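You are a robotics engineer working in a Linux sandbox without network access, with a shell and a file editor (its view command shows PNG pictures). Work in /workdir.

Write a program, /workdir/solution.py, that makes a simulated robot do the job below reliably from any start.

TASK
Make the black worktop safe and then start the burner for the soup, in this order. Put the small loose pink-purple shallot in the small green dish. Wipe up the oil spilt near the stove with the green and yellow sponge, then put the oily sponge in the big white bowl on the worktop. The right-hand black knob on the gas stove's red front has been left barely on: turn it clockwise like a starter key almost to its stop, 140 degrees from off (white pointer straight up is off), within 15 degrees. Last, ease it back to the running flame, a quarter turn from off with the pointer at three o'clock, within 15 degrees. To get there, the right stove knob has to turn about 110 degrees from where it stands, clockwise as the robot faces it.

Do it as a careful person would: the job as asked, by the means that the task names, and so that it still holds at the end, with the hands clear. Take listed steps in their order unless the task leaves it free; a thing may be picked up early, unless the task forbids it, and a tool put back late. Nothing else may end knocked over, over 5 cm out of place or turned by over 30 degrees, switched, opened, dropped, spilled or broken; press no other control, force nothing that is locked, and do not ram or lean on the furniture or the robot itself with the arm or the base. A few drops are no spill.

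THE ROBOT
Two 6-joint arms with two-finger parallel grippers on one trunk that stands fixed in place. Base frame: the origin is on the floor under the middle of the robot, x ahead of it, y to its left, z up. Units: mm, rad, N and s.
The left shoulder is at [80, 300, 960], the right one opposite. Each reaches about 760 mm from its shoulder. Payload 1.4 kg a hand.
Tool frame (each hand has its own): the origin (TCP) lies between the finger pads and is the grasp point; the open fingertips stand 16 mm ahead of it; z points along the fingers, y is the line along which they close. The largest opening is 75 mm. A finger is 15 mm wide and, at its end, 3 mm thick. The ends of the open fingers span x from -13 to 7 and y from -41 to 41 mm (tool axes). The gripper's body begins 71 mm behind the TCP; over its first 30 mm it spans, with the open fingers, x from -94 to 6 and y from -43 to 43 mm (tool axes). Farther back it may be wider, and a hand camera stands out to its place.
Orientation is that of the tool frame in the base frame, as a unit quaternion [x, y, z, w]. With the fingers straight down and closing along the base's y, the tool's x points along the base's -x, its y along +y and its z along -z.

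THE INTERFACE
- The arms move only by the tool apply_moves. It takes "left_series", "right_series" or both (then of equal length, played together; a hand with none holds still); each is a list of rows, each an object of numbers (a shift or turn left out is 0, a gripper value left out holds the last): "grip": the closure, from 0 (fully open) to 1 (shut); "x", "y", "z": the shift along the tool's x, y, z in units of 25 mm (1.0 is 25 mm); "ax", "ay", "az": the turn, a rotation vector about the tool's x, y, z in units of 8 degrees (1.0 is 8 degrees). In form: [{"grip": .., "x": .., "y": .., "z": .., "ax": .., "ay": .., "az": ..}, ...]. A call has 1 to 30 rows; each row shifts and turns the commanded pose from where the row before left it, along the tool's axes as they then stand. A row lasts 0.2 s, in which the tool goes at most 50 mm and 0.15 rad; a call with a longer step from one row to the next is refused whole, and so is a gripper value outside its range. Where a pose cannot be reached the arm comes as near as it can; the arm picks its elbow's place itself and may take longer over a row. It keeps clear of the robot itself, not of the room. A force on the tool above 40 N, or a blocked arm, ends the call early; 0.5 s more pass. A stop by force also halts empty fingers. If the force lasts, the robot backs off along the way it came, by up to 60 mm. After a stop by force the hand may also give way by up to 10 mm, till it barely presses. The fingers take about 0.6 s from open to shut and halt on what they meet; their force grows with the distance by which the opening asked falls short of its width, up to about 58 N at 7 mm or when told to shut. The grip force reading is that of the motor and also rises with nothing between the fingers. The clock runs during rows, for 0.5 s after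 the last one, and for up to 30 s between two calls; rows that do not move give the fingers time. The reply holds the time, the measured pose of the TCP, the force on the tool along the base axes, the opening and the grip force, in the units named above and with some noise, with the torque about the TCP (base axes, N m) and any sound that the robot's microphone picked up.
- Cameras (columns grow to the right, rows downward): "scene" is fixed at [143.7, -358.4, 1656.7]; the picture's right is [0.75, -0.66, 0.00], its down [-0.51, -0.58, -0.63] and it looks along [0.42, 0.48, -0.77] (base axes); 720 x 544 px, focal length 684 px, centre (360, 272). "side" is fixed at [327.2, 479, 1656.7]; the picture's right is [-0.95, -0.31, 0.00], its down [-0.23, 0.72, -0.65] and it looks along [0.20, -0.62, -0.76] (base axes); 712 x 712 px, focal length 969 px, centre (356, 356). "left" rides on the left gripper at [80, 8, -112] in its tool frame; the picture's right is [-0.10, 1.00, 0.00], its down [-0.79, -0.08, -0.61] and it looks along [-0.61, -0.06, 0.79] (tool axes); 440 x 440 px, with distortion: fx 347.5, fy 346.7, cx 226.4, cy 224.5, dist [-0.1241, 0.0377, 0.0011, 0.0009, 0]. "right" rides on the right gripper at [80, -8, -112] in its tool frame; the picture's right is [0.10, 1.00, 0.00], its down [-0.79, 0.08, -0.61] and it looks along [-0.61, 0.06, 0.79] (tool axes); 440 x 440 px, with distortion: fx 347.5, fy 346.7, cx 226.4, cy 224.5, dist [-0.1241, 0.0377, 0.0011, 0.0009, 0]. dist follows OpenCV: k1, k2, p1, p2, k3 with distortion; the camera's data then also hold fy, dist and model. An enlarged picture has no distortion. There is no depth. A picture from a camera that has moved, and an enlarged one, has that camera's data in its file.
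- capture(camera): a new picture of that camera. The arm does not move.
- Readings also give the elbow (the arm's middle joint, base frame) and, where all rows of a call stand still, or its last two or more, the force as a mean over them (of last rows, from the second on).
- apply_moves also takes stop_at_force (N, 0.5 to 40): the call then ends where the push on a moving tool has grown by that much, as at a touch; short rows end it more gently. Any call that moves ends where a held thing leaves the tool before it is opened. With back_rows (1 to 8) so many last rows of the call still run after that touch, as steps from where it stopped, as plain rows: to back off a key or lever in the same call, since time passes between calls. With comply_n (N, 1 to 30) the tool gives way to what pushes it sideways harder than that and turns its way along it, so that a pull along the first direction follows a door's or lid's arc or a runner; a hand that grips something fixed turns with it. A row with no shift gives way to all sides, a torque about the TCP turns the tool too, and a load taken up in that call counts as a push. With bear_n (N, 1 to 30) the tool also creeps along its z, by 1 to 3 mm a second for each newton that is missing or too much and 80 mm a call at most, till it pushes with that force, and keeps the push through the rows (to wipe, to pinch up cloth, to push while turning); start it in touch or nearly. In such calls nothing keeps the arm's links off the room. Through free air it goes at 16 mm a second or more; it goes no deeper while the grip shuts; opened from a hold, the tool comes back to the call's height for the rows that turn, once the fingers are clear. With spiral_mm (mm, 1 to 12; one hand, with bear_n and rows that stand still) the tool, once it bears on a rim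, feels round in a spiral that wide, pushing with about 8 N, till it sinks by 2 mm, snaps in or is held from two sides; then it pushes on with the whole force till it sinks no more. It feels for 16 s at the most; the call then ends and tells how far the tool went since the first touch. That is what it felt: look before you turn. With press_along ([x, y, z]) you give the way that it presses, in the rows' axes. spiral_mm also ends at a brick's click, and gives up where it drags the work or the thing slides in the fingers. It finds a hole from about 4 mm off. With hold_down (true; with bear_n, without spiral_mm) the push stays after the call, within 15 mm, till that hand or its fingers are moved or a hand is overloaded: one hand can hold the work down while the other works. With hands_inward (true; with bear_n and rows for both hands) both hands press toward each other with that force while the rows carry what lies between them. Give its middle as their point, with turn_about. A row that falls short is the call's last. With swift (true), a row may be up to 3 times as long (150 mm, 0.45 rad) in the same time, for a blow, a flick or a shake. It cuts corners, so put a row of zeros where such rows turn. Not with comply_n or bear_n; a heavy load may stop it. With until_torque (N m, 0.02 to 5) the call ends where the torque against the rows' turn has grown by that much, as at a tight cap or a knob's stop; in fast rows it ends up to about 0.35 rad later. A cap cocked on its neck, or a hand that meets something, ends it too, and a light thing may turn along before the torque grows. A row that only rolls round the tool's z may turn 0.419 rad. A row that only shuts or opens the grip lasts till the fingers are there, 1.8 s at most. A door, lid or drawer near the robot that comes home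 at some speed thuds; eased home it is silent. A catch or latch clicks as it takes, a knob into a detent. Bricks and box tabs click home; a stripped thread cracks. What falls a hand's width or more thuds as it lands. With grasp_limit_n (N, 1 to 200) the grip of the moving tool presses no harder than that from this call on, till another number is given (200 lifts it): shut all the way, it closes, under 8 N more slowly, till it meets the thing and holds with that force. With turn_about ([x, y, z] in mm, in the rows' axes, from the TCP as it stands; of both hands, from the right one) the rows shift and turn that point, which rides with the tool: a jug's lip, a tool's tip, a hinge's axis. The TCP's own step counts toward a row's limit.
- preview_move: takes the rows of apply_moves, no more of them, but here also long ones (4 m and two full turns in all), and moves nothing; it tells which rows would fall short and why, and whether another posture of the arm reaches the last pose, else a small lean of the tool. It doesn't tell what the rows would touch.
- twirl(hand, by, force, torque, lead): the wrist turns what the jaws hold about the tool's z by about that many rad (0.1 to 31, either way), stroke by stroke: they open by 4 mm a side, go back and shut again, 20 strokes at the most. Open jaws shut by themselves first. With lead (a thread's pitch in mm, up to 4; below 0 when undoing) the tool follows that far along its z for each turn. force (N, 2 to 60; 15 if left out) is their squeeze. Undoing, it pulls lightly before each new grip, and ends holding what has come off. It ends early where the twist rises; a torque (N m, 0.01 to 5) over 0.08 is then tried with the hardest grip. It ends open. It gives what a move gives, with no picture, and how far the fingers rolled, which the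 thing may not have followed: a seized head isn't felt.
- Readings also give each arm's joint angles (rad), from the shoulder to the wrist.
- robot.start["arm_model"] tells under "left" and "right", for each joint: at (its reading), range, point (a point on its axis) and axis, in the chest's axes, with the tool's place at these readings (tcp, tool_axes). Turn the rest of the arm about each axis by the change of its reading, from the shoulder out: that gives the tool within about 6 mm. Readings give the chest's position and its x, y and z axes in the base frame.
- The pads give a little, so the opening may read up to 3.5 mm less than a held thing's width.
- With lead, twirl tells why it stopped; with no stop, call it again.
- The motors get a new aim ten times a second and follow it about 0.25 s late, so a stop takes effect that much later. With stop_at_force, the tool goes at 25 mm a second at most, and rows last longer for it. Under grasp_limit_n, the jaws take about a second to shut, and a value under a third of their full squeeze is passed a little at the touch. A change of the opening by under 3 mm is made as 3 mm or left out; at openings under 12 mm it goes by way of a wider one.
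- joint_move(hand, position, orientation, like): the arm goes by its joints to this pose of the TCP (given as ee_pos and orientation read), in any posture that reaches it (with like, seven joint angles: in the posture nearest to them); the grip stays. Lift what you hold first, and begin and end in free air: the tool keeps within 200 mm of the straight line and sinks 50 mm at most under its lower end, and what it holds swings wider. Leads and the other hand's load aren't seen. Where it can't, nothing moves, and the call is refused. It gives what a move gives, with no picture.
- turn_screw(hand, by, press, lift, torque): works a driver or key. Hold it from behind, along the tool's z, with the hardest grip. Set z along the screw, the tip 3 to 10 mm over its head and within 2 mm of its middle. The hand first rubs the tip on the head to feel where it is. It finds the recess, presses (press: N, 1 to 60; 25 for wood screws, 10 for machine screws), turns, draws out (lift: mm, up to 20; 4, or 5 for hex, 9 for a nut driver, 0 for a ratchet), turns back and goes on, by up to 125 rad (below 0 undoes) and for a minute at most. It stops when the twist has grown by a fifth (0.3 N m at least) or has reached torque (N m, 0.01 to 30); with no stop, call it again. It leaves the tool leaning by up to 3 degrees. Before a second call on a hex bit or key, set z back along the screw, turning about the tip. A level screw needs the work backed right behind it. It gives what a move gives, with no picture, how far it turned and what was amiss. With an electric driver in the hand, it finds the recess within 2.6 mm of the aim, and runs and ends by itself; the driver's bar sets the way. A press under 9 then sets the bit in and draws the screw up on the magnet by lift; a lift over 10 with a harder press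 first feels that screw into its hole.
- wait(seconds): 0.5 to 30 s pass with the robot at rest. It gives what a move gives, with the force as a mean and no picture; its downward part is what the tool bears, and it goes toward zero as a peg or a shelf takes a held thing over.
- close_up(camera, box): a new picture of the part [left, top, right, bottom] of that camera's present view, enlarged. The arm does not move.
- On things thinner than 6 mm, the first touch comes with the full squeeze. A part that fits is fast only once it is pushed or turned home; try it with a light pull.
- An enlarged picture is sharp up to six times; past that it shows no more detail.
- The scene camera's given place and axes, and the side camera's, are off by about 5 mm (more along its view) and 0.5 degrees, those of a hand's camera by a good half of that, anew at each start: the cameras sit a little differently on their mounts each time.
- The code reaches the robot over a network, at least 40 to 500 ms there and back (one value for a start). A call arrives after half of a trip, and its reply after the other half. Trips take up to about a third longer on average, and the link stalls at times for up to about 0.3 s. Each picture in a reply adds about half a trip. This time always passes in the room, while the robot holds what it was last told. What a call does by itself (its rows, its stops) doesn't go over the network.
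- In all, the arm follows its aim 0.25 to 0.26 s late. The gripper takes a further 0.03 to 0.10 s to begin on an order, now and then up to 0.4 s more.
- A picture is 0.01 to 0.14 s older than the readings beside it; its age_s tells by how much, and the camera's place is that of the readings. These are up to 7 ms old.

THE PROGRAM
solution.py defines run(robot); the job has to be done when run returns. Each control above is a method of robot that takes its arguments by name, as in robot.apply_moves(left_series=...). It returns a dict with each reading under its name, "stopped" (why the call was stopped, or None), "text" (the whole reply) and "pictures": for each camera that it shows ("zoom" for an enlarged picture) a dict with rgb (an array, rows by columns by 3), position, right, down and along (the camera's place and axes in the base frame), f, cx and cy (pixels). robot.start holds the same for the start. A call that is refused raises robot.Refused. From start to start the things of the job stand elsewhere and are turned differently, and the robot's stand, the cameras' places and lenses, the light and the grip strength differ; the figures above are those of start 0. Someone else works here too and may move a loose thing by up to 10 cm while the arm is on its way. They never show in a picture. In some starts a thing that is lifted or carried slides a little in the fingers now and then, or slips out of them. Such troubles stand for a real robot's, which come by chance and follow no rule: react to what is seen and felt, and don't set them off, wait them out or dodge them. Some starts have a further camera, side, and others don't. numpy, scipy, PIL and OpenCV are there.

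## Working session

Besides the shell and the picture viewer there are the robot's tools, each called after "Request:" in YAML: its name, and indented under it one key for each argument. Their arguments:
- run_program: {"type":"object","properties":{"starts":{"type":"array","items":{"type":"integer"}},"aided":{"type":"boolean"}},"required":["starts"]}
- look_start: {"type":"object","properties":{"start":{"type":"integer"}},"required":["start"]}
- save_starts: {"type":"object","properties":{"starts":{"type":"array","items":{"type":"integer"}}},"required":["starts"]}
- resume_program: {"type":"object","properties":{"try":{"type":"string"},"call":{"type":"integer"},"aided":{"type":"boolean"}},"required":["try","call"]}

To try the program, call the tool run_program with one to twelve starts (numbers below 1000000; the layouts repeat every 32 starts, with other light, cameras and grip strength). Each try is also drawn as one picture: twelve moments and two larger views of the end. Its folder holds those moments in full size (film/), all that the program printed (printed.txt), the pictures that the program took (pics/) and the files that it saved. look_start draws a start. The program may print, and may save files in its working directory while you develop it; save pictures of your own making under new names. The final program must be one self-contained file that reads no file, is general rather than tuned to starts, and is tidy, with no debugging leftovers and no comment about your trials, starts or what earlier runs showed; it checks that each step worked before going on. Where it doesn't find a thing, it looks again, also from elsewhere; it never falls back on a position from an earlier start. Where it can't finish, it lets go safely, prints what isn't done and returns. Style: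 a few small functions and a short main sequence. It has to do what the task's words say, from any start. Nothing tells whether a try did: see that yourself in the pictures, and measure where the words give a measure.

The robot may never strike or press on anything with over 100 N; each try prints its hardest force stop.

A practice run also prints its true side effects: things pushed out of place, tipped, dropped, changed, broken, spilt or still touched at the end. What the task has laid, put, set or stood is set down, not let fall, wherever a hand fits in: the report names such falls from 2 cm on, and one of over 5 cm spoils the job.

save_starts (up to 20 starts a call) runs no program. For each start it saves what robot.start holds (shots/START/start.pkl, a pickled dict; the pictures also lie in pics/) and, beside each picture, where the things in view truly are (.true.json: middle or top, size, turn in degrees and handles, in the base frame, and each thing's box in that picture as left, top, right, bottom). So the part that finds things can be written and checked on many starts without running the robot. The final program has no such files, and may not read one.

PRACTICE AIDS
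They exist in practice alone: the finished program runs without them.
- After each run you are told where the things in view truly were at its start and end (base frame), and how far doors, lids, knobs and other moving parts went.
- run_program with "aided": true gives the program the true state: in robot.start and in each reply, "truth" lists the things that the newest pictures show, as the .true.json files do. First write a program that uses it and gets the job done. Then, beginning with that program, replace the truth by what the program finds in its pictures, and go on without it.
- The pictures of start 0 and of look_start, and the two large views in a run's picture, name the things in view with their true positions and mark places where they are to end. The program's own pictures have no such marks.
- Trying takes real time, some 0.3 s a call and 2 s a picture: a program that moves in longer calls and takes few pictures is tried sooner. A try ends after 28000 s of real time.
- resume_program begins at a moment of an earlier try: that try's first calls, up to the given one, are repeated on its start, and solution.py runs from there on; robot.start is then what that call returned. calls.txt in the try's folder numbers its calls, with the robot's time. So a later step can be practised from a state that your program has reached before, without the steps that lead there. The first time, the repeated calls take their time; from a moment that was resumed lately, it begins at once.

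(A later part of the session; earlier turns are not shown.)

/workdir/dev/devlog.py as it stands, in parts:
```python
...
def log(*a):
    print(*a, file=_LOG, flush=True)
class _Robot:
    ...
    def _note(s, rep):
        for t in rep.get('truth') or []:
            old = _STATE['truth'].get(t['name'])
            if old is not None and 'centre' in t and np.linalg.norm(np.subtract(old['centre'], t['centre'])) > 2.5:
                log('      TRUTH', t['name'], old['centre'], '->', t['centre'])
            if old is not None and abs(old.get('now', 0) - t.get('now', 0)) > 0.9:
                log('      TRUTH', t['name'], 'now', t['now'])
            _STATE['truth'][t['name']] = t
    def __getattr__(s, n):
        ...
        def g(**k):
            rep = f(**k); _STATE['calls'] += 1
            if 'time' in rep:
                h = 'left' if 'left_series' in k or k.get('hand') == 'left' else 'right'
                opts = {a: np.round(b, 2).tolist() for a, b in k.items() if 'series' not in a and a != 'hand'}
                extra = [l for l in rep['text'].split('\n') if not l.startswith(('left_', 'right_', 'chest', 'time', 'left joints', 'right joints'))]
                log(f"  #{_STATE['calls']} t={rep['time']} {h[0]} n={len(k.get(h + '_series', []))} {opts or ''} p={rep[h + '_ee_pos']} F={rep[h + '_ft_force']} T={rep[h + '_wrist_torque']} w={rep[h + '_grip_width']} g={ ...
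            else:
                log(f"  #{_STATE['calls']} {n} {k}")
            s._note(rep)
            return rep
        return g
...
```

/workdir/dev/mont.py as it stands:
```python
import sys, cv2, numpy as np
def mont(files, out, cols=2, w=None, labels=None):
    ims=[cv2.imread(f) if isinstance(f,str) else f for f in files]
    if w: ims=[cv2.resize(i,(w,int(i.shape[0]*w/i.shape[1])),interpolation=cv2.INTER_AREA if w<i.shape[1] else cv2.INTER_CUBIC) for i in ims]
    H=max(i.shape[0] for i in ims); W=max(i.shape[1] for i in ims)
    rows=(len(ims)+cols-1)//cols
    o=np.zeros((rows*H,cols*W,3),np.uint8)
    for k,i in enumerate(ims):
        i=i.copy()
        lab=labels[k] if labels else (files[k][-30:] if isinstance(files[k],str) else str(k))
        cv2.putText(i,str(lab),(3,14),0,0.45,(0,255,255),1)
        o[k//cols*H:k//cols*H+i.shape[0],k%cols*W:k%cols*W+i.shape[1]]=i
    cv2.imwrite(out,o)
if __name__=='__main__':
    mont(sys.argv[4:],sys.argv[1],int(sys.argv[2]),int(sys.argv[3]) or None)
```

```bash
cd /workdir && cut -c1-260 runs/005_start0/log.txt; python3 dev/mont.py dev/m1.png 6 300 runs/005_start0/v*.jpg
```

```text
  #1 t=2.6 r n=9  p=[420.7, -201.0, 1000.3] F=[-2.2, -1.6, -1.9] T=[0.01, -0.03, -0.01] w=74.9 g=0.0  
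      TRUTH spatula [765.0, -190.0, 968.0] -> [775.0, -190.0, 975.0]
      TRUTH spatula [775.0, -190.0, 975.0] -> [785.0, -190.0, 982.0]
  #2 capture {'camera': 'right'}
      TRUTH spatula [785.0, -190.0, 982.0] -> [765.0, -190.0, 968.0]
      TRUTH spatula [765.0, -190.0, 968.0] -> [775.0, -190.0, 975.0]
      TRUTH spatula [775.0, -190.0, 975.0] -> [785.0, -190.0, 982.0]
    view 0 err [ 1.4  1.6 -0.   0.  -0.  -0.8] sponge*[ 539.9 -193.6    5.9]d[4.9 2.4] dish*[ 650.6 -205.6]d[5.6 2.4] shallot*[530.5 -96.3]d[3.5 3.7]
  #3 t=5.2 r n=6  p=[447.3, -128.7, 1002.0] F=[-4.6, -1.7, -2.9] T=[0.08, 0.01, 0.0] w=74.9 g=0.1  
      TRUTH spatula [785.0, -190.0, 982.0] -> [765.0, -190.0, 968.0]
      TRUTH spatula [765.0, -190.0, 968.0] -> [775.0, -190.0, 975.0]
      TRUTH spatula [775.0, -190.0, 975.0] -> [785.0, -190.0, 982.0]
  #4 capture {'camera': 'right'}
      TRUTH spatula [785.0, -190.0, 982.0] -> [765.0, -190.0, 968.0]
      TRUTH spatula [765.0, -190.0, 968.0] -> [775.0, -190.0, 975.0]
      TRUTH spatula [775.0, -190.0, 975.0] -> [785.0, -190.0, 982.0]
    view 1 err [ 1.   2.1  0.5 -0.3 -1.2 -0.8] sponge*[ 538.9 -192.5    6.3]d[3.9 3.5] dish*[ 649.1 -203.9]d[4.1 4.1] shallot*[529.1 -94.9]d[2.1 5.1] bowl*[729.2 -41.8]d[9.2 8.2]
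  #5 t=7.6 r n=5  p=[482.8, -148.3, 955.2] F=[4.2, 2.0, 1.0] T=[0.0, 0.03, -0.02] w=74.9 g=0.1  
      TRUTH spatula [785.0, -190.0, 982.0] -> [765.0, -190.0, 968.0]
      TRUTH spatula [765.0, -190.0, 968.0] -> [775.0, -190.0, 975.0]
      TRUTH spatula [775.0, -190.0, 975.0] -> [785.0, -190.0, 982.0]
  #6 capture {'camera': 'right'}
      TRUTH spatula [785.0, -190.0, 982.0] -> [765.0, -190.0, 968.0]
      TRUTH spatula [765.0, -190.0, 968.0] -> [775.0, -190.0, 975.0]
      TRUTH spatula [775.0, -190.0, 975.0] -> [785.0, -190.0, 982.0]
    view 2 err [ 0.6  2.3  0.2  0.4 -0.3 -2.4] sponge*[ 539.  -194.9    5.6]d[4.  1.1] dish*[ 649.3 -208. ]d[4.3 0. ] shallot*[530.  -97.5]d[3.  2.5] bowl*[730.3 -46.7]d[10.3  3.3]
  #7 t=9.8 r n=4 {'grasp_limit_n': 200} p=[482.6, -148.4, 955.0] F=[5.1, 2.2, 1.4] T=[0.0, 0.04, 0.0] w=56.2 g=0.0  
      TRUTH spatula [785.0, -190.0, 982.0] -> [765.0, -190.0, 968.0]
      TRUTH spatula [765.0, -190.0, 968.0] -> [775.0, -190.0, 975.0]
      TRUTH spatula [775.0, -190.0, 975.0] -> [785.0, -190.0, 982.0]
   best [525.7 -97.  840.4] (68.0, np.float64(51.85612879324967), np.float64(16.24453832763489)) 6.0 z [ 5.  -0.6 -8.7]
  #8 t=12.2 r n=8  p=[524.3, -98.7, 919.6] F=[-6.6, -5.1, -0.8] T=[0.05, -0.02, 0.06] w=56.2 g=0.1  
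      TRUTH spatula [785.0, -190.0, 982.0] -> [765.0, -190.0, 968.0]
      TRUTH spatula [765.0, -190.0, 968.0] -> [775.0, -190.0, 975.0]
      TRUTH spatula [775.0, -190.0, 975.0] -> [785.0, -190.0, 982.0]
  #9 t=13.6 r n=3  p=[525.8, -96.5, 911.8] F=[-5.4, -4.0, -1.0] T=[0.05, -0.02, 0.04] w=56.2 g=0.1  
      TRUTH spatula [785.0, -190.0, 982.0] -> [765.0, -190.0, 968.0]
      TRUTH spatula [765.0, -190.0, 968.0] -> [775.0, -190.0, 975.0]
      TRUTH spatula [775.0, -190.0, 975.0] -> [785.0, -190.0, 982.0]
  #10 capture {'camera': 'right'}
      TRUTH spatula [785.0, -190.0, 982.0] -> [765.0, -190.0, 968.0]
      TRUTH spatula [765.0, -190.0, 968.0] -> [775.0, -190.0, 975.0]
      TRUTH spatula [775.0, -190.0, 975.0] -> [785.0, -190.0, 982.0]
    view 3 err [ 0.8  2.1  0.8  0.6 -1.8 -3.6] sponge*[ 539.3 -193.2    5.8]d[4.3 2.8] dish*[ 649.9 -205.2]d[4.9 2.8] shallot*[529.9 -94.5]d[2.9 5.5] bowl[730.6 -42.7]d[10.6  7.3]
  #11 capture {'camera': 'right'}
      TRUTH spatula [785.0, -190.0, 982.0] -> [765.0, -190.0, 968.0]
      TRUTH spatula [765.0, -190.0, 968.0] -> [775.0, -190.0, 975.0]
      TRUTH spatula [775.0, -190.0, 975.0] -> [785.0, -190.0, 982.0]
    view 4 err [ 0.6  2.2  0.8  0.6 -1.6 -3.6] sponge*[ 539.4 -193.3    5.8]d[4.4 2.7] dish*[ 650.2 -205.4]d[5.2 2.6] shallot*[529.8 -94.2]d[2.8 5.8] bowl[730.5 -42.7]d[10.5  7.3]
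  #12 t=17.0 r n=7  p=[526.9, -92.1, 880.1] F=[0.6, -0.4, 1.4] T=[0.0, 0.04, 0.02] w=56.2 g=0.1  
      TRUTH spatula [785.0, -190.0, 982.0] -> [765.0, -190.0, 968.0]
      TRUTH spatula [765.0, -190.0, 968.0] -> [775.0, -190.0, 975.0]
      TRUTH spatula [775.0, -190.0, 975.0] -> [785.0, -190.0, 982.0]
  #13 t=18.4 r n=3  p=[525.1, -92.4, 871.2] F=[-1.6, -1.6, 0.5] T=[0.01, 0.02, 0.08] w=56.2 g=0.1  
      TRUTH spatula [785.0, -190.0, 982.0] -> [765.0, -190.0, 968.0]
      TRUTH spatula [765.0, -190.0, 968.0] -> [775.0, -190.0, 975.0]
      TRUTH spatula [775.0, -190.0, 975.0] -> [785.0, -190.0, 982.0]
  #14 capture {'camera': 'right'}
      TRUTH spatula [785.0, -190.0, 982.0] -> [765.0, -190.0, 968.0]
      TRUTH spatula [765.0, -190.0, 968.0] -> [775.0, -190.0, 975.0]
      TRUTH spatula [775.0, -190.0, 975.0] -> [785.0, -190.0, 982.0]
    view 5 err [ 0.8  2.2  0.8  0.5 -2.1 -2.8] sponge[ 539.3 -193.2    5.7]d[4.3 2.8] dish[ 650.  -205.3]d[5.  2.7] shallot*[530.  -93.8]d[3.  6.2] bowl[730.8 -42.6]d[10.8  7.4]
  #15 t=21.0 r n=6  p=[526.2, -90.9, 845.3] F=[0.2, -0.4, 1.6] T=[-0.03, 0.03, -0.02] w=56.2 g=0.1  
      TRUTH spatula [785.0, -190.0, 982.0] -> [765.0, -190.0, 968.0]
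      TRUTH spatula [765.0, -190.0, 968.0] -> [775.0, -190.0, 975.0]
      TRUTH spatula [775.0, -190.0, 975.0] -> [785.0, -190.0, 982.0]
  #16 t=22.3 r n=3  p=[525.6, -90.9, 843.4] F=[0.0, -0.3, 1.7] T=[-0.01, 0.08, -0.03] w=56.2 g=0.0  
      TRUTH spatula [785.0, -190.0, 982.0] -> [765.0, -190.0, 968.0]
      TRUTH spatula [765.0, -190.0, 968.0] -> [775.0, -190.0, 975.0]
      TRUTH spatula [775.0, -190.0, 975.0] -> [785.0, -190.0, 982.0]
  #17 capture {'camera': 'right'}
      TRUTH spatula [785.0, -190.0, 982.0] -> [765.0, -190.0, 968.0]
      TRUTH spatula [765.0, -190.0, 968.0] -> [775.0, -190.0, 975.0]
      TRUTH spatula [775.0, -190.0, 975.0] -> [785.0, -190.0, 982.0]
    view 6 err [ 0.9  2.2  0.8  0.3 -2.1 -2.6] sponge[ 539.3 -193.2    5.7]d[4.3 2.8] dish[ 650.  -205.3]d[5.  2.7] shallot*[530.1 -93.8]d[3.1 6.2] bowl[731.  -42.7]d[11.   7.3]
offset [ 0.4 -0.3  9. ]
  #18 t=26.4 r n=4 {'grasp_limit_n': 20} p=[525.9, -90.2, 842.9] F=[-2.5, -1.9, 1.7] T=[0.06, 0.05, 0.04] w=27.4 g=16.7  
      TRUTH spatula [785.0, -190.0, 982.0] -> [765.0, -190.0, 968.0]
      TRUTH spatula [765.0, -190.0, 968.0] -> [775.0, -190.0, 975.0]
      TRUTH spatula [775.0, -190.0, 975.0] -> [785.0, -190.0, 982.0]
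grip 27.4
  #19 t=28.4 r n=6  p=[521.8, -92.5, 867.7] F=[0.3, -1.1, -3.0] T=[0.05, -0.02, -0.02] w=27.4 g=16.5  
      TRUTH shallot [527.0, -99.0, 833.0] -> [523.0, -101.0, 857.0]
      TRUTH spatula [785.0, -190.0, 982.0] -> [765.0, -190.0, 968.0]
      TRUTH spatula [765.0, -190.0, 968.0] -> [775.0, -190.0, 975.0]
      TRUTH spatula [775.0, -190.0, 975.0] -> [785.0, -190.0, 982.0]
  #20 t=29.9 r n=4  p=[526.0, -90.9, 889.7] F=[0.7, 0.4, -2.0] T=[0.06, -0.01, 0.04] w=27.4 g=16.3  
      TRUTH shallot [523.0, -101.0, 857.0] -> [527.0, -99.0, 878.0]
      TRUTH spatula [785.0, -190.0, 982.0] -> [765.0, -190.0, 968.0]
      TRUTH spatula [765.0, -190.0, 968.0] -> [775.0, -190.0, 975.0]
      TRUTH spatula [775.0, -190.0, 975.0] -> [785.0, -190.0, 982.0]
  #21 capture {'camera': 'right'}
      TRUTH spatula [785.0, -190.0, 982.0] -> [765.0, -190.0, 968.0]
      TRUTH spatula [765.0, -190.0, 968.0] -> [775.0, -190.0, 975.0]
      TRUTH spatula [775.0, -190.0, 975.0] -> [785.0, -190.0, 982.0]
    view 7 err [ 0.9  2.2  0.8  0.3 -2.1 -2.6] sponge[ 539.3 -193.2    5.7]d[4.3 2.8] dish[ 650.  -205.3]d[5.  2.7] shallot[530.1 -93.8]d[3.1 5.2] bowl[731.  -42.7]d[11.   7.3]
   best [ 645.2 -206.1  854.6] (73.0, np.float64(23.306756478318505), np.float64(25.48308059785374)) 1.0 z [ 5.7  0.9 -8.2]
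  #22 t=34.1 r n=13  p=[646.4, -199.4, 914.4] F=[-7.1, -0.1, -1.1] T=[-0.03, -0.04, -0.02] w=27.4 g=16.1  
      TRUTH shallot [527.0, -99.0, 878.0] -> [647.0, -203.0, 904.0]
      TRUTH spatula [785.0, -190.0, 982.0] -> [765.0, -190.0, 968.0]
      TRUTH spatula [765.0, -190.0, 968.0] -> [775.0, -190.0, 975.0]
      TRUTH spatula [775.0, -190.0, 975.0] -> [785.0, -190.0, 982.0]
  #23 t=35.7 r n=4  p=[644.5, -205.4, 899.6] F=[-3.0, 1.0, 0.7] T=[-0.05, -0.02, -0.05] w=27.4 g=16.4  
      TRUTH shallot [647.0, -203.0, 904.0] -> [645.0, -209.0, 890.0]
      TRUTH spatula [785.0, -190.0, 982.0] -> [765.0, -190.0, 968.0]
      TRUTH spatula [765.0, -190.0, 968.0] -> [775.0, -190.0, 975.0]
      TRUTH spatula [775.0, -190.0, 975.0] -> [785.0, -190.0, 982.0]
  #24 capture {'camera': 'right'}
      TRUTH spatula [785.0, -190.0, 982.0] -> [765.0, -190.0, 968.0]
      TRUTH spatula [765.0, -190.0, 968.0] -> [775.0, -190.0, 975.0]
      TRUTH spatula [775.0, -190.0, 975.0] -> [785.0, -190.0, 982.0]
    view 8 err [ 1.1  1.9  0.2  2.8 -2.  -3.8] sponge[ 539.1 -194.     5.1]d[4.1 2. ] dish*[ 649.5 -207.2]d[4.5 0.8] shallot[530.9 -94.5]d[-114.1  114.5] bowl[732.4 -45.4]d[12.4  4.6]
  #25 t=38.5 r n=7  p=[641.7, -205.3, 873.3] F=[-3.4, -0.3, 0.6] T=[-0.02, 0.04, -0.04] w=27.4 g=15.8  
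      TRUTH shallot [645.0, -209.0, 890.0] -> [642.0, -209.0, 864.0]
      TRUTH spatula [785.0, -190.0, 982.0] -> [765.0, -190.0, 968.0]
      TRUTH spatula [765.0, -190.0, 968.0] -> [775.0, -190.0, 975.0]
      TRUTH spatula [775.0, -190.0, 975.0] -> [785.0, -190.0, 982.0]
  #26 capture {'camera': 'right'}
      TRUTH spatula [785.0, -190.0, 982.0] -> [765.0, -190.0, 968.0]
      TRUTH spatula [765.0, -190.0, 968.0] -> [775.0, -190.0, 975.0]
      TRUTH spatula [775.0, -190.0, 975.0] -> [785.0, -190.0, 982.0]
    view 9 err [ 1.2  1.9  0.2  2.6 -2.4 -4.2] sponge[ 539.1 -193.9    5.1]d[4.1 2.1] dish*[ 649.5 -207.2]d[4.5 0.8] shallot[530.9 -94.5]d[-111.1  114.5] bowl[732.4 -45.3]d[12.4  4.7]
  #27 t=40.9 r n=5  p=[643.5, -204.9, 859.7] F=[-0.5, 0.2, 1.5] T=[0.01, 0.06, -0.03] w=27.4 g=16.5  
      TRUTH shallot [642.0, -209.0, 864.0] -> [644.0, -209.0, 850.0]
      TRUTH spatula [785.0, -190.0, 982.0] -> [765.0, -190.0, 968.0]
      TRUTH spatula [765.0, -190.0, 968.0] -> [775.0, -190.0, 975.0]
      TRUTH spatula [775.0, -190.0, 975.0] -> [785.0, -190.0, 982.0]
  #28 capture {'camera': 'right'}
      TRUTH spatula [785.0, -190.0, 982.0] -> [765.0, -190.0, 968.0]
      TRUTH spatula [765.0, -190.0, 968.0] -> [775.0, -190.0, 975.0]
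      TRUTH spatula [775.0, -190.0, 975.0] -> [785.0, -190.0, 982.0]
    view 10 err [ 1.3  1.9  0.2  2.6 -2.5 -4.2] sponge[ 539.1 -193.9    5.1]d[4.1 2.1] dish*[ 649.5 -207.1]d[4.5 0.9] shallot[530.9 -94.4]d[-113.1  114.6] bowl[732.4 -45.3]d[12.4  4.7]
  #29 t=43.2 r n=4 {'grasp_limit_n': 200} p=[642.3, -204.7, 855.7] F=[-0.8, -0.1, 1.3] T=[0.06, 0.03, 0.0] w=38.5 g=0.1  
      TRUTH shallot [644.0, -209.0, 850.0] -> [649.0, -203.0, 839.0]
      TRUTH spatula [785.0, -190.0, 982.0] -> [765.0, -190.0, 968.0]
      TRUTH spatula [765.0, -190.0, 968.0] -> [775.0, -190.0, 975.0]
      TRUTH spatula [775.0, -190.0, 975.0] -> [785.0, -190.0, 982.0]
  #30 capture {'camera': 'right'}
      TRUTH spatula [785.0, -190.0, 982.0] -> [765.0, -190.0, 968.0]
      TRUTH spatula [765.0, -190.0, 968.0] -> [775.0, -190.0, 975.0]
      TRUTH spatula [775.0, -190.0, 975.0] -> [785.0, -190.0, 982.0]
    view 11 err [ 1.3  2.1  1.   1.2 -2.  -3.7] sponge[ 538.7 -193.5    5.1]d[3.7 2.5] dish[ 648.8 -206.5]d[3.8 1.5] shallot*[530.7 -94. ]d[-118.3  109. ] bowl[732.  -44.9]d[12.   5.1]
  #31 t=46.1 r n=8  p=[629.2, -207.1, 894.4] F=[1.7, 0.7, -2.0] T=[0.05, -0.02, 0.0] w=38.5 g=0.0  
      TRUTH shallot [649.0, -203.0, 839.0] -> [646.0, -200.0, 838.0]
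      TRUTH spatula [785.0, -190.0, 982.0] -> [765.0, -190.0, 968.0]
      TRUTH spatula [765.0, -190.0, 968.0] -> [775.0, -190.0, 975.0]
      TRUTH spatula [775.0, -190.0, 975.0] -> [785.0, -190.0, 982.0]
  #32 t=47.7 r n=4  p=[630.6, -207.3, 914.8] F=[6.1, 1.4, -1.1] T=[0.01, 0.06, -0.07] w=38.5 g=0.0  
      TRUTH spatula [785.0, -190.0, 982.0] -> [765.0, -190.0, 968.0]
      TRUTH spatula [765.0, -190.0, 968.0] -> [775.0, -190.0, 975.0]
      TRUTH spatula [775.0, -190.0, 975.0] -> [785.0, -190.0, 982.0]
  #33 t=49.6 r n=4 {'grasp_limit_n': 200} p=[630.8, -207.3, 915.2] F=[4.8, 1.9, -0.1] T=[-0.01, 0.04, 0.0] w=74.9 g=0.0  
      TRUTH spatula [785.0, -190.0, 982.0] -> [765.0, -190.0, 968.0]
      TRUTH spatula [765.0, -190.0, 968.0] -> [775.0, -190.0, 975.0]
      TRUTH spatula [775.0, -190.0, 975.0] -> [785.0, -190.0, 982.0]
  #34 capture {'camera': 'right'}
      TRUTH spatula [785.0, -190.0, 982.0] -> [765.0, -190.0, 968.0]
      TRUTH spatula [765.0, -190.0, 968.0] -> [775.0, -190.0, 975.0]
      TRUTH spatula [775.0, -190.0, 975.0] -> [785.0, -190.0, 982.0]
    view 12 err [ 1.3  2.4  1.7  0.4 -1.7 -4. ] sponge[ 538.4 -193.2    5.1]d[3.4 2.8] dish*[ 648.1 -206.1]d[3.1 1.9] shallot*[530.6 -93.7]d[-115.4  106.3] bowl[731.7 -44.8]d[11.7  5.2]
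  #35 t=52.9 r n=9  p=[484.9, -148.6, 969.3] F=[5.5, 1.8, 1.5] T=[0.08, -0.02, 0.07] w=74.9 g=0.1  
      TRUTH spatula [785.0, -190.0, 982.0] -> [765.0, -190.0, 968.0]
      TRUTH spatula [765.0, -190.0, 968.0] -> [775.0, -190.0, 975.0]
      TRUTH spatula [775.0, -190.0, 975.0] -> [785.0, -190.0, 982.0]
  #36 t=54.2 r n=3  p=[477.5, -149.5, 963.0] F=[5.5, 1.2, 2.6] T=[0.01, 0.05, 0.06] w=74.9 g=0.1  
      TRUTH spatula [785.0, -190.0, 982.0] -> [765.0, -190.0, 968.0]
      TRUTH spatula [765.0, -190.0, 968.0] -> [775.0, -190.0, 975.0]
      TRUTH spatula [775.0, -190.0, 975.0] -> [785.0, -190.0, 982.0]
  #37 capture {'camera': 'right'}
      TRUTH spatula [785.0, -190.0, 982.0] -> [765.0, -190.0, 968.0]
      TRUTH spatula [765.0, -190.0, 968.0] -> [775.0, -190.0, 975.0]
      TRUTH spatula [775.0, -190.0, 975.0] -> [785.0, -190.0, 982.0]
    view 13 err [ 0.9  2.5  0.3  1.  -1.7 -2. ] sponge*[ 538.5 -193.3    5.3]d[3.5 2.7] dish*[ 648.4 -206.1]d[3.4 1.9] shallot[530.6 -93.8]d[-115.4  106.2] bowl*[731.3 -44.9]d[11.3  5.1]
   best [ 520.6 -195.   841.2] (np.float64(73.73334487097064), np.float64(68.30017985534657), np.float64(14.64319729365991)) 0.26665512902936256 z [ 7.6  0.7 -6.4]
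  #38 t=57.4 r n=9  p=[517.7, -190.1, 912.7] F=[2.9, 1.3, 0.2] T=[0.01, 0.03, 0.03] w=74.9 g=0.1  
      TRUTH spatula [785.0, -190.0, 982.0] -> [765.0, -190.0, 968.0]
      TRUTH spatula [765.0, -190.0, 968.0] -> [775.0, -190.0, 975.0]
      TRUTH spatula [775.0, -190.0, 975.0] -> [785.0, -190.0, 982.0]
  #39 capture {'camera': 'right'}
      TRUTH spatula [785.0, -190.0, 982.0] -> [765.0, -190.0, 968.0]
      TRUTH spatula [765.0, -190.0, 968.0] -> [775.0, -190.0, 975.0]
      TRUTH spatula [775.0, -190.0, 975.0] -> [785.0, -190.0, 982.0]
    view 14 err [ 0.7  2.2  1.1  0.8  0.1 -6.4] sponge*[ 538.6 -193.4    5.2]d[3.6 2.6] dish[ 648.5 -206.3]d[3.5 1.7] shallot*[530.8 -94. ]d[-115.2  106. ] bowl[731.4 -45.1]d[11.4  4.9]
   best [ 520.7 -195.1  841.3] (np.float64(73.73874838404878), np.float64(69.90553349815414), np.float64(14.651675585454996)) 0.2612516159512211 z [ 7.6  0.7 -6.4]
  #40 t=59.9 r n=6  p=[519.0, -194.6, 895.2] F=[-0.3, 1.1, 1.8] T=[-0.05, 0.06, 0.02] w=74.9 g=0.1  
      TRUTH spatula [785.0, -190.0, 982.0] -> [765.0, -190.0, 968.0]
< truncated lines 187-222 >
...-> [785.0, -190.0, 982.0]
  #49 t=72.4 r n=3  p=[516.8, -195.2, 843.4] F=[2.6, 0.2, -1.7] T=[-0.03, -0.06, 0.01] w=74.9 g=0.0  
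      TRUTH spatula [785.0, -190.0, 982.0] -> [765.0, -190.0, 968.0]
      TRUTH spatula [765.0, -190.0, 968.0] -> [775.0, -190.0, 975.0]
      TRUTH spatula [775.0, -190.0, 975.0] -> [785.0, -190.0, 982.0]
  #50 capture {'camera': 'right'}
      TRUTH spatula [785.0, -190.0, 982.0] -> [765.0, -190.0, 968.0]
      TRUTH spatula [765.0, -190.0, 968.0] -> [775.0, -190.0, 975.0]
      TRUTH spatula [775.0, -190.0, 975.0] -> [785.0, -190.0, 982.0]
    view 16 err [ 0.7  2.7  1.4  4.2 -0.9 -6.2] sponge*[ 538.5 -193.5    5.1]d[3.5 2.5] dish[ 648.4 -206.5]d[3.4 1.5] shallot[530.8 -94.1]d[-115.2  105.9] bowl[731.4 -45.5]d[11.4  4.5]
mid [ 1.3  1.1 24.4]
  #51 t=77.4 r n=4 {'grasp_limit_n': 25} p=[517.8, -194.9, 846.8] F=[1.4, 0.8, -0.7] T=[-0.03, 0.09, 0.04] w=26.6 g=17.1  
      TRUTH sponge [535.0, -196.0, 836.0] -> [536.0, -198.0, 838.0]
      TRUTH spatula [785.0, -190.0, 982.0] -> [765.0, -190.0, 968.0]
      TRUTH spatula [765.0, -190.0, 968.0] -> [775.0, -190.0, 975.0]
      TRUTH spatula [775.0, -190.0, 975.0] -> [785.0, -190.0, 982.0]
grip 26.6
  #52 capture {'camera': 'right'}
      TRUTH spatula [785.0, -190.0, 982.0] -> [765.0, -190.0, 968.0]
      TRUTH spatula [765.0, -190.0, 968.0] -> [775.0, -190.0, 975.0]
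      TRUTH spatula [775.0, -190.0, 975.0] -> [785.0, -190.0, 982.0]
  #53 t=79.5 r n=5  p=[513.3, -197.1, 876.4] F=[-1.3, -0.5, -1.4] T=[0.02, -0.05, 0.01] w=23.4 g=20.9  
      TRUTH sponge [536.0, -198.0, 838.0] -> [532.0, -199.0, 866.0]
      TRUTH spatula [785.0, -190.0, 982.0] -> [765.0, -190.0, 968.0]
      TRUTH spatula [765.0, -190.0, 968.0] -> [775.0, -190.0, 975.0]
      TRUTH spatula [775.0, -190.0, 975.0] -> [785.0, -190.0, 982.0]
  #54 t=80.9 r n=3  p=[518.1, -195.2, 882.0] F=[-0.5, -1.3, -0.9] T=[0.01, 0.03, 0.0] w=23.4 g=20.7  
      TRUTH sponge [532.0, -199.0, 866.0] -> [537.0, -198.0, 871.0]
      TRUTH spatula [785.0, -190.0, 982.0] -> [765.0, -190.0, 968.0]
      TRUTH spatula [765.0, -190.0, 968.0] -> [775.0, -190.0, 975.0]
      TRUTH spatula [775.0, -190.0, 975.0] -> [785.0, -190.0, 982.0]
  #55 capture {'camera': 'right'}
      TRUTH spatula [785.0, -190.0, 982.0] -> [765.0, -190.0, 968.0]
      TRUTH spatula [765.0, -190.0, 968.0] -> [775.0, -190.0, 975.0]
      TRUTH spatula [775.0, -190.0, 975.0] -> [785.0, -190.0, 982.0]
  #56 capture {'camera': 'scene'}
      TRUTH spatula [785.0, -190.0, 982.0] -> [765.0, -190.0, 968.0]
      TRUTH spatula [765.0, -190.0, 968.0] -> [775.0, -190.0, 975.0]
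      TRUTH spatula [775.0, -190.0, 975.0] -> [785.0, -190.0, 982.0]
  #57 t=83.8 r n=7  p=[536.1, -95.5, 882.9] F=[-4.3, -3.1, 0.0] T=[0.02, -0.07, -0.04] w=23.4 g=20.9  
      TRUTH sponge [537.0, -198.0, 871.0] -> [556.0, -97.0, 872.0]
      TRUTH spatula [785.0, -190.0, 982.0] -> [765.0, -190.0, 968.0]
      TRUTH spatula [765.0, -190.0, 968.0] -> [775.0, -190.0, 975.0]
      TRUTH spatula [775.0, -190.0, 975.0] -> [785.0, -190.0, 982.0]
  #58 t=85.1 r n=3  p=[533.1, -93.7, 872.5] F=[-4.1, -1.3, 0.3] T=[0.02, -0.05, 0.01] w=23.4 g=21.0  
      TRUTH sponge [556.0, -97.0, 872.0] -> [552.0, -96.0, 861.0]
      TRUTH spatula [785.0, -190.0, 982.0] -> [765.0, -190.0, 968.0]
      TRUTH spatula [765.0, -190.0, 968.0] -> [775.0, -190.0, 975.0]
      TRUTH spatula [775.0, -190.0, 975.0] -> [785.0, -190.0, 982.0]
  #59 t=87.1 r n=6  p=[537.5, -92.6, 854.1] F=[1.1, -0.2, 1.5] T=[0.03, 0.05, -0.05] w=23.4 g=20.5  
      TRUTH sponge [552.0, -96.0, 861.0] -> [557.0, -94.0, 843.0]
      TRUTH spatula [785.0, -190.0, 982.0] -> [765.0, -190.0, 968.0]
      TRUTH spatula [765.0, -190.0, 968.0] -> [775.0, -190.0, 975.0]
      TRUTH spatula [775.0, -190.0, 975.0] -> [785.0, -190.0, 982.0]
  #60 t=88.4 r n=3  p=[536.3, -92.4, 850.4] F=[1.4, -0.2, 3.1] T=[0.03, 0.13, 0.04] w=23.4 g=20.7  
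      TRUTH sponge [557.0, -94.0, 843.0] -> [556.0, -94.0, 840.0]
      TRUTH spatula [785.0, -190.0, 982.0] -> [765.0, -190.0, 968.0]
      TRUTH spatula [765.0, -190.0, 968.0] -> [775.0, -190.0, 975.0]
      TRUTH spatula [775.0, -190.0, 975.0] -> [785.0, -190.0, 982.0]
  #61 t=89.8 r n=3  p=[536.0, -92.9, 849.7] F=[0.8, 0.6, 2.1] T=[-0.02, 0.06, 0.05] w=23.4 g=21.3  
      TRUTH spatula [785.0, -190.0, 982.0] -> [765.0, -190.0, 968.0]
      TRUTH spatula [765.0, -190.0, 968.0] -> [775.0, -190.0, 975.0]
      TRUTH spatula [775.0, -190.0, 975.0] -> [785.0, -190.0, 982.0]
  #62 t=91.2 r n=3  p=[535.5, -94.1, 849.1] F=[1.3, 0.7, 1.1] T=[-0.05, 0.07, -0.05] w=23.4 g=21.1  
      TRUTH spatula [785.0, -190.0, 982.0] -> [765.0, -190.0, 968.0]
      TRUTH spatula [765.0, -190.0, 968.0] -> [775.0, -190.0, 975.0]
      TRUTH spatula [775.0, -190.0, 975.0] -> [785.0, -190.0, 982.0]
  #63 capture {'camera': 'right'}
      TRUTH spatula [785.0, -190.0, 982.0] -> [765.0, -190.0, 968.0]
      TRUTH spatula [765.0, -190.0, 968.0] -> [775.0, -190.0, 975.0]
      TRUTH spatula [775.0, -190.0, 975.0] -> [785.0, -190.0, 982.0]
  #64 t=93.5 r n=6 {'bear_n': 6, 'press_along': [0.79, 0.03, 0.61]} p=[538.4, -93.0, 845.0] F=[0.1, 0.1, 4.3] T=[0.02, 0.12, 0.04] w=23.8 g=21.3  
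      TRUTH sponge [555.0, -95.0, 839.0] -> [557.0, -94.0, 837.0]
      TRUTH spatula [785.0, -190.0, 982.0] -> [765.0, -190.0, 968.0]
      TRUTH spatula [765.0, -190.0, 968.0] -> [775.0, -190.0, 975.0]
      TRUTH spatula [775.0, -190.0, 975.0] -> [785.0, -190.0, 982.0]
  #65 capture {'camera': 'right'}
      TRUTH spatula [785.0, -190.0, 982.0] -> [765.0, -190.0, 968.0]
      TRUTH spatula [765.0, -190.0, 968.0] -> [775.0, -190.0, 975.0]
      TRUTH spatula [775.0, -190.0, 975.0] -> [785.0, -190.0, 982.0]
  #66 capture {'camera': 'scene'}
      TRUTH spatula [785.0, -190.0, 982.0] -> [765.0, -190.0, 968.0]
      TRUTH spatula [765.0, -190.0, 968.0] -> [775.0, -190.0, 975.0]
      TRUTH spatula [775.0, -190.0, 975.0] -> [785.0, -190.0, 982.0]
dz 1.8586291791124268
  #67 t=97.9 r n=14 {'bear_n': 6, 'press_along': [0.79, 0.03, 0.61]} p=[545.4, 4.1, 844.5] F=[-4.7, -7.9, 8.1] T=[-0.15, 0.1, 0.03] w=23.4 g=21.1  
      TRUTH sponge [557.0, -94.0, 837.0] -> [569.0, -5.0, 837.0]
      TRUTH spatula [785.0, -190.0, 982.0] -> [765.0, -190.0, 968.0]
      TRUTH spatula [765.0, -190.0, 968.0] -> [775.0, -190.0, 975.0]
      TRUTH spatula [775.0, -190.0, 975.0] -> [785.0, -190.0, 982.0]
  #68 capture {'camera': 'right'}
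      TRUTH spatula [785.0, -190.0, 982.0] -> [765.0, -190.0, 968.0]
      TRUTH spatula [765.0, -190.0, 968.0] -> [775.0, -190.0, 975.0]
      TRUTH spatula [775.0, -190.0, 975.0] -> [785.0, -190.0, 982.0]
  #69 capture {'camera': 'scene'}
      TRUTH spatula [785.0, -190.0, 982.0] -> [765.0, -190.0, 968.0]
      TRUTH spatula [765.0, -190.0, 968.0] -> [775.0, -190.0, 975.0]
      TRUTH spatula [775.0, -190.0, 975.0] -> [785.0, -190.0, 982.0]
  #70 t=101.0 r n=8  p=[528.0, 12.5, 853.1] F=[0.2, -0.9, -2.3] T=[-0.03, -0.04, -0.03] w=23.4 g=20.6  
      TRUTH sponge [569.0, -4.0, 837.0] -> [549.0, 7.0, 839.0]
      TRUTH spatula [785.0, -190.0, 982.0] -> [765.0, -190.0, 968.0]
      TRUTH spatula [765.0, -190.0, 968.0] -> [775.0, -190.0, 975.0]
      TRUTH spatula [775.0, -190.0, 975.0] -> [785.0, -190.0, 982.0]
  #71 t=103.1 r n=7  p=[539.8, 8.8, 905.6] F=[0.6, 1.4, -3.2] T=[0.04, -0.02, 0.05] w=23.4 g=21.4  
      TRUTH sponge [549.0, 7.0, 839.0] -> [561.0, 7.0, 891.0]
      TRUTH spatula [785.0, -190.0, 982.0] -> [765.0, -190.0, 968.0]
      TRUTH spatula [765.0, -190.0, 968.0] -> [775.0, -190.0, 975.0]
      TRUTH spatula [775.0, -190.0, 975.0] -> [785.0, -190.0, 982.0]
  #72 t=104.5 r n=3  p=[546.4, 6.8, 910.5] F=[2.9, 4.3, -1.0] T=[0.01, 0.07, -0.03] w=23.4 g=20.7  
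      TRUTH sponge [561.0, 7.0, 891.0] -> [567.0, 6.0, 897.0]
      TRUTH spatula [785.0, -190.0, 982.0] -> [765.0, -190.0, 968.0]
      TRUTH spatula [765.0, -190.0, 968.0] -> [775.0, -190.0, 975.0]
      TRUTH spatula [775.0, -190.0, 975.0] -> [785.0, -190.0, 982.0]
  #73 t=106.4 r n=6  p=[516.6, -75.2, 904.6] F=[3.4, 2.9, -0.1] T=[-0.02, 0.05, -0.03] w=23.4 g=20.8  
      TRUTH sponge [567.0, 6.0, 897.0] -> [535.0, -75.0, 892.0]
      TRUTH spatula [785.0, -190.0, 982.0] -> [765.0, -190.0, 968.0]
      TRUTH spatula [765.0, -190.0, 968.0] -> [775.0, -190.0, 975.0]
      TRUTH spatula [775.0, -190.0, 975.0] -> [785.0, -190.0, 982.0]
  #74 capture {'camera': 'right'}
      TRUTH spatula [785.0, -190.0, 982.0] -> [765.0, -190.0, 968.0]
      TRUTH spatula [765.0, -190.0, 968.0] -> [775.0, -190.0, 975.0]
      TRUTH spatula [775.0, -190.0, 975.0] -> [785.0, -190.0, 982.0]
  #75 capture {'camera': 'scene'}
      TRUTH spatula [785.0, -190.0, 982.0] -> [765.0, -190.0, 968.0]
      TRUTH spatula [765.0, -190.0, 968.0] -> [775.0, -190.0, 975.0]
      TRUTH spatula [775.0, -190.0, 975.0] -> [785.0, -190.0, 982.0]
  #76 capture {'camera': 'side'}
      TRUTH spatula [785.0, -190.0, 982.0] -> [765.0, -190.0, 968.0]
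      TRUTH spatula [765.0, -190.0, 968.0] -> [775.0, -190.0, 975.0]
      TRUTH spatula [775.0, -190.0, 975.0] -> [785.0, -190.0, 982.0]
   best [712.6 -53.8 878.4] (44.0, np.float64(16.666313893476342), np.float64(28.372543586246252)) 30.0 z [ 8.1  3.1 -5. ]
  #77 t=109.1 r n=4  p=[517.1, -75.9, 951.1] F=[1.6, 2.1, 0.1] T=[-0.06, 0.02, -0.08] w=23.4 g=21.2  
      TRUTH sponge [535.0, -75.0, 892.0] -> [536.0, -73.0, 941.0]
      TRUTH spatula [785.0, -190.0, 982.0] -> [765.0, -190.0, 968.0]
      TRUTH spatula [765.0, -190.0, 968.0] -> [775.0, -190.0, 975.0]
      TRUTH spatula [775.0, -190.0, 975.0] -> [785.0, -190.0, 982.0]
  #78 capture {'camera': 'right'}
      TRUTH spatula [785.0, -190.0, 982.0] -> [765.0, -190.0, 968.0]
      TRUTH spatula [765.0, -190.0, 968.0] -> [775.0, -190.0, 975.0]
      TRUTH spatula [775.0, -190.0, 975.0] -> [785.0, -190.0, 982.0]
  #79 t=112.2 r n=10  p=[705.4, -52.3, 960.7] F=[-11.1, -4.6, -1.4] T=[0.07, -0.05, -0.06] w=23.4 g=21.3  
      TRUTH sponge [536.0, -73.0, 941.0] -> [725.0, -50.0, 950.0]
      TRUTH spatula [785.0, -190.0, 982.0] -> [765.0, -190.0, 968.0]
      TRUTH spatula [765.0, -190.0, 968.0] -> [775.0, -190.0, 975.0]
      TRUTH spatula [775.0, -190.0, 975.0] -> [785.0, -190.0, 982.0]
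  #80 t=113.6 r n=3  p=[708.4, -52.4, 945.1] F=[-8.7, -3.1, -2.0] T=[0.0, -0.06, -0.05] w=23.4 g=20.8  
      TRUTH sponge [725.0, -50.0, 950.0] -> [728.0, -50.0, 935.0]
      TRUTH spatula [785.0, -190.0, 982.0] -> [765.0, -190.0, 968.0]
      TRUTH spatula [765.0, -190.0, 968.0] -> [775.0, -190.0, 975.0]
      TRUTH spatula [775.0, -190.0, 975.0] -> [785.0, -190.0, 982.0]
  #81 capture {'camera': 'right'}
      TRUTH spatula [785.0, -190.0, 982.0] -> [765.0, -190.0, 968.0]
      TRUTH spatula [765.0, -190.0, 968.0] -> [775.0, -190.0, 975.0]
      TRUTH spatula [775.0, -190.0, 975.0] -> [785.0, -190.0, 982.0]
  #82 capture {'camera': 'scene'}
      TRUTH spatula [785.0, -190.0, 982.0] -> [765.0, -190.0, 968.0]
      TRUTH spatula [765.0, -190.0, 968.0] -> [775.0, -190.0, 975.0]
      TRUTH spatula [775.0, -190.0, 975.0] -> [785.0, -190.0, 982.0]
  #83 t=117.7 r n=13  p=[709.7, -51.6, 889.7] F=[0.2, 0.1, 1.7] T=[-0.07, 0.1, -0.04] w=23.4 g=21.1  
      TRUTH sponge [728.0, -50.0, 935.0] -> [729.0, -50.0, 879.0]
      TRUTH spatula [785.0, -190.0, 982.0] -> [765.0, -190.0, 968.0]
      TRUTH spatula [765.0, -190.0, 968.0] -> [775.0, -190.0, 975.0]
      TRUTH spatula [775.0, -190.0, 975.0] -> [785.0, -190.0, 982.0]
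  #84 t=119.0 r n=3  p=[709.9, -52.0, 882.5] F=[4.0, 2.2, 2.2] T=[-0.1, 0.23, -0.09] w=23.4 g=21.1  
      TRUTH sponge [729.0, -50.0, 879.0] -> [729.0, -50.0, 872.0]
      TRUTH spatula [785.0, -190.0, 982.0] -> [765.0, -190.0, 968.0]
      TRUTH spatula [765.0, -190.0, 968.0] -> [775.0, -190.0, 975.0]
      TRUTH spatula [775.0, -190.0, 975.0] -> [785.0, -190.0, 982.0]
  #85 capture {'camera': 'right'}
      TRUTH spatula [785.0, -190.0, 982.0] -> [765.0, -190.0, 968.0]
      TRUTH spatula [765.0, -190.0, 968.0] -> [775.0, -190.0, 975.0]
      TRUTH spatula [775.0, -190.0, 975.0] -> [785.0, -190.0, 982.0]
  #86 capture {'camera': 'scene'}
      TRUTH spatula [785.0, -190.0, 982.0] -> [765.0, -190.0, 968.0]
      TRUTH spatula [765.0, -190.0, 968.0] -> [775.0, -190.0, 975.0]
      TRUTH spatula [775.0, -190.0, 975.0] -> [785.0, -190.0, 982.0]
  #87 t=121.8 r n=4 {'grasp_limit_n': 200} p=[711.5, -49.9, 884.2] F=[1.4, 0.5, 0.9] T=[-0.09, 0.12, -0.04] w=74.9 g=0.2  
      TRUTH sponge [729.0, -50.0, 872.0] -> [714.0, -51.0, 862.0]
      TRUTH noodle bowl [720.0, -50.0, 862.0] -> [708.0, -52.0, 863.0]
      TRUTH spatula [785.0, -190.0, 982.0] -> [765.0, -190.0, 968.0]
      TRUTH spatula [765.0, -190.0, 968.0] -> [775.0, -190.0, 975.0]
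      TRUTH spatula [775.0, -190.0, 975.0] -> [785.0, -190.0, 982.0]
  #88 capture {'camera': 'right'}
      TRUTH spatula [785.0, -190.0, 982.0] -> [765.0, -190.0, 968.0]
      TRUTH spatula [765.0, -190.0, 968.0] -> [775.0, -190.0, 975.0]
      TRUTH spatula [775.0, -190.0, 975.0] -> [785.0, -190.0, 982.0]
  #89 capture {'camera': 'scene'}
      TRUTH spatula [785.0, -190.0, 982.0] -> [765.0, -190.0, 968.0]
      TRUTH spatula [765.0, -190.0, 968.0] -> [775.0, -190.0, 975.0]
      TRUTH spatula [775.0, -190.0, 975.0] -> [785.0, -190.0, 982.0]
  #90 t=125.3 r n=10  p=[671.5, -66.6, 933.8] F=[5.8, 3.2, -0.6] T=[-0.01, -0.06, -0.01] w=74.9 g=0.0  
      TRUTH sponge [714.0, -51.0, 862.0] -> [705.0, -51.0, 859.0]
      TRUTH noodle bowl [708.0, -52.0, 863.0] -> [701.0, -52.0, 862.0]
      TRUTH spatula [785.0, -190.0, 982.0] -> [765.0, -190.0, 968.0]
      TRUTH spatula [765.0, -190.0, 968.0] -> [775.0, -190.0, 975.0]
      TRUTH spatula [775.0, -190.0, 975.0] -> [785.0, -190.0, 982.0]
  #91 t=126.8 r n=4  p=[667.8, -67.6, 945.0] F=[-0.3, -0.7, -1.1] T=[-0.01, -0.03, 0.04] w=74.9 g=0.1  
      TRUTH spatula [785.0, -190.0, 982.0] -> [765.0, -190.0, 968.0]
      TRUTH spatula [765.0, -190.0, 968.0] -> [775.0, -190.0, 975.0]
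      TRUTH spatula [775.0, -190.0, 975.0] -> [785.0, -190.0, 982.0]
  #92 capture {'camera': 'right'}
      TRUTH spatula [785.0, -190.0, 982.0] -> [765.0, -190.0, 968.0]
      TRUTH spatula [765.0, -190.0, 968.0] -> [775.0, -190.0, 975.0]
      TRUTH spatula [775.0, -190.0, 975.0] -> [785.0, -190.0, 982.0]
  #93 t=130.3 r n=12  p=[445.8, -132.5, 1004.8] F=[1.8, -1.0, -0.6] T=[-0.03, -0.04, 0.04] w=74.9 g=0.0  
      TRUTH spatula [785.0, -190.0, 982.0] -> [765.0, -190.0, 968.0]
      TRUTH spatula [765.0, -190.0, 968.0] -> [775.0, -190.0, 975.0]
      TRUTH spatula [775.0, -190.0, 975.0] -> [785.0, -190.0, 982.0]
  #94 capture {'camera': 'right'}
      TRUTH spatula [785.0, -190.0, 982.0] -> [765.0, -190.0, 968.0]
      TRUTH spatula [765.0, -190.0, 968.0] -> [775.0, -190.0, 975.0]
      TRUTH spatula [775.0, -190.0, 975.0] -> [785.0, -190.0, 982.0]
    view 28 err [ 2.1  1.4 -1.5  3.7  0.7 -5.6] sponge*[805.9 -10.9  29.8]d[100.9  40.1] dish*[ 648.2 -206.2]d[3.2 1.8] shallot*[529.9 -94.6]d[-116.1  105.4] bowl*[727.8 -45.8]d[26.8  6.2]
```

View /workdir/dev/m1.png

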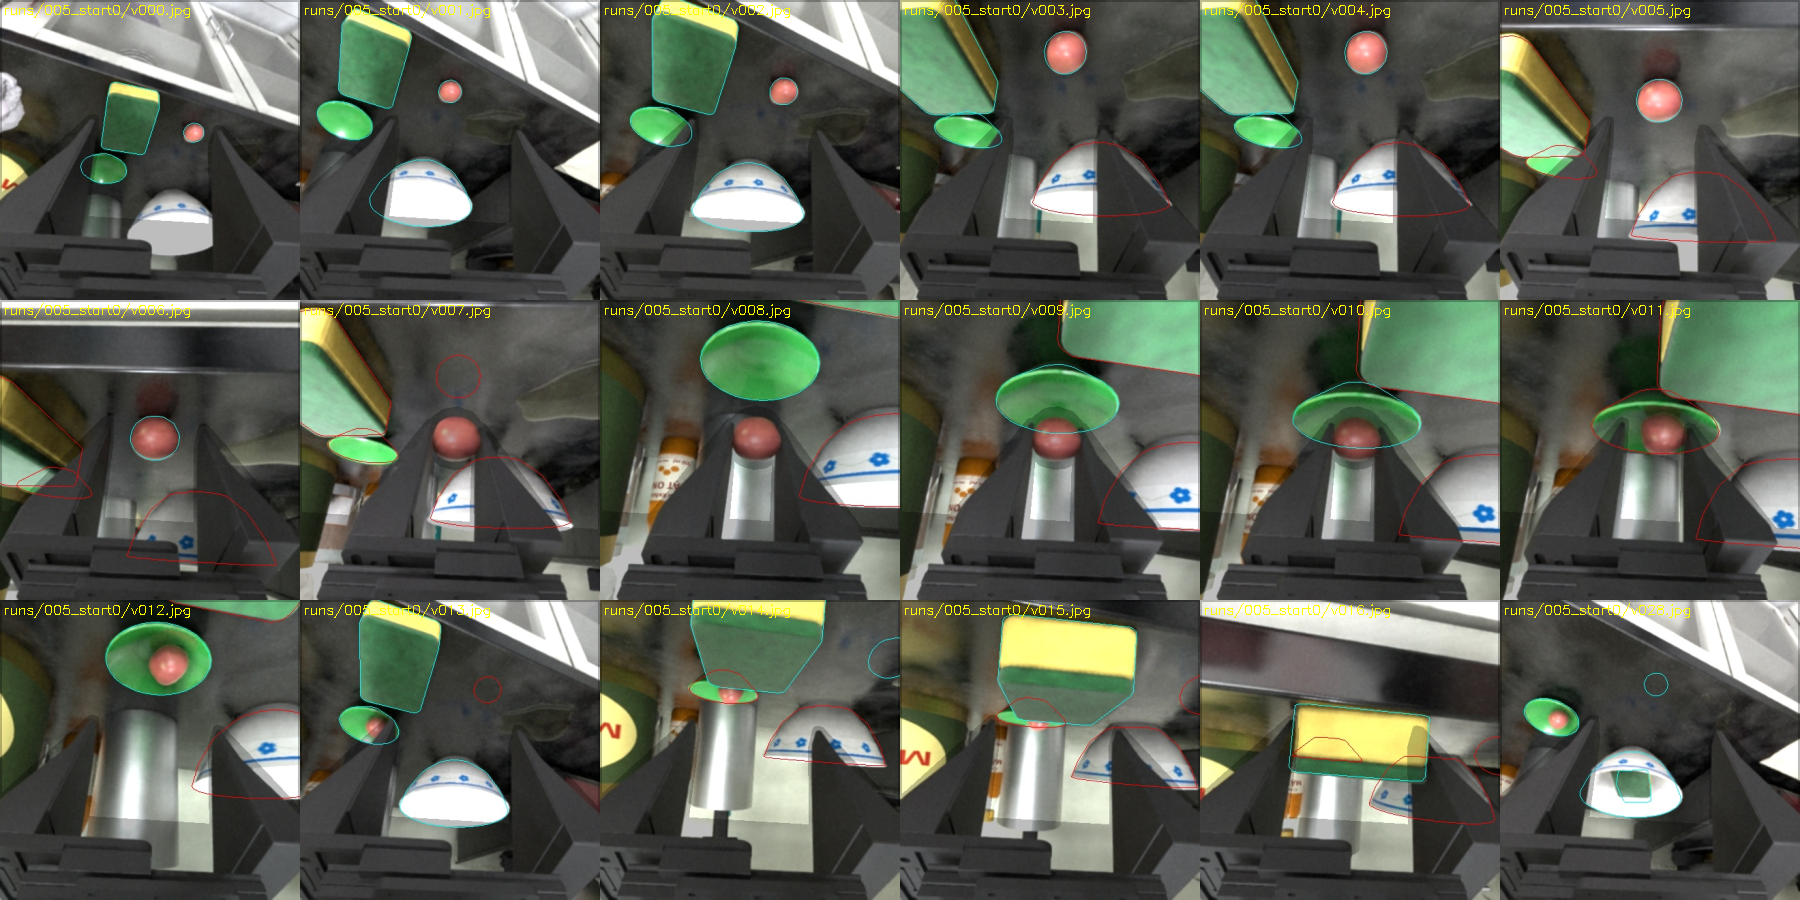

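```bash
cd /workdir && python3 - <<'E'
import re
s=open('dev/devlog.py').read()
s=s.replace("for t in rep.get('truth') or []:\n","for t in rep.get('truth') or []:\n            if t['name'] == 'spatula': continue\n")
s=s.replace("""log('      TRUTH', t['name'], old['centre'], '->', t['centre'])""","""log('      TRUTH', t['name'], np.array(t['centre']).astype(int))""")
s=s.replace("""            else:
                log(f"  #{_STATE['calls']} {n} {k}")
""","""            elif n != 'capture' or k['camera'] in ('scene', 'side'):
                log(f"  #{_STATE['calls']} {n} {k}")
""")
open('dev/devlog.py','w').write(s)
E
ls runs/005_start0/pics/*.png | tail -24 | tr '\n' ' '; cd runs/005_start0/pics; python3 - <<'E'
import sys; sys.path.insert(0,'/workdir/dev')
from mont import mont
import cv2, numpy as np
ims=[];lab=[]
for n in ('052_right','063_right','068_right','074_right','078_right','081_right','085_right','092_right','094_right'):
    ims.append(np.clip(cv2.imread(n+'.png')*1.4,0,255).astype(np.uint8)); lab.append(n)
for n,b in (('066_scene',(330,180)),('069_scene',(300,150)),('075_scene',(300,150)),('086_scene',(380,130)),('089_scene',(380,130))):
    ims.append(np.clip(cv2.imread(n+'.png')[b[1]:b[1]+280,b[0]:b[0]+280]*1.4,0,255).astype(np.uint8)); lab.append(n)
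ims.append(np.clip(cv2.imread('076_side.png')[300:560,130:390]*1.8,0,255).astype(np.uint8)); lab.append('side')
mont(ims,'/workdir/dev/m1.png',5,350,lab)
E
```

```text
runs/005_start0/pics/045_right.png runs/005_start0/pics/047_right.png runs/005_start0/pics/053_right.png runs/005_start0/pics/061_right.png runs/005_start0/pics/064_right.png runs/005_start0/pics/067_right.png runs/005_start0/pics/068_scene.png runs/005_start0/pics/076_right.png runs/005_start0/pics/079_right.png runs/005_start0/pics/080_scene.png runs/005_start0/pics/082_right.png runs/005_start0/pics/083_scene.png runs/005_start0/pics/089_right.png runs/005_start0/pics/090_scene.png runs/005_start0/pics/091_side.png runs/005_start0/pics/093_right.png runs/005_start0/pics/097_right.png runs/005_start0/pics/098_scene.png runs/005_start0/pics/101_right.png runs/005_start0/pics/102_scene.png runs/005_start0/pics/104_right.png runs/005_start0/pics/105_scene.png runs/005_start0/pics/108_right.png runs/005_start0/pics/111_right.png [ WARN:0@0.008] global loadsave.cpp:275 findDecoder imread_('052_right.png'): can't open/read file: check file path/integrity
Traceback (most recent call last):
  File "<stdin>", line 6, in <module>
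TypeError: unsupported operand type(s) for *: 'NoneType' and 'float'
```

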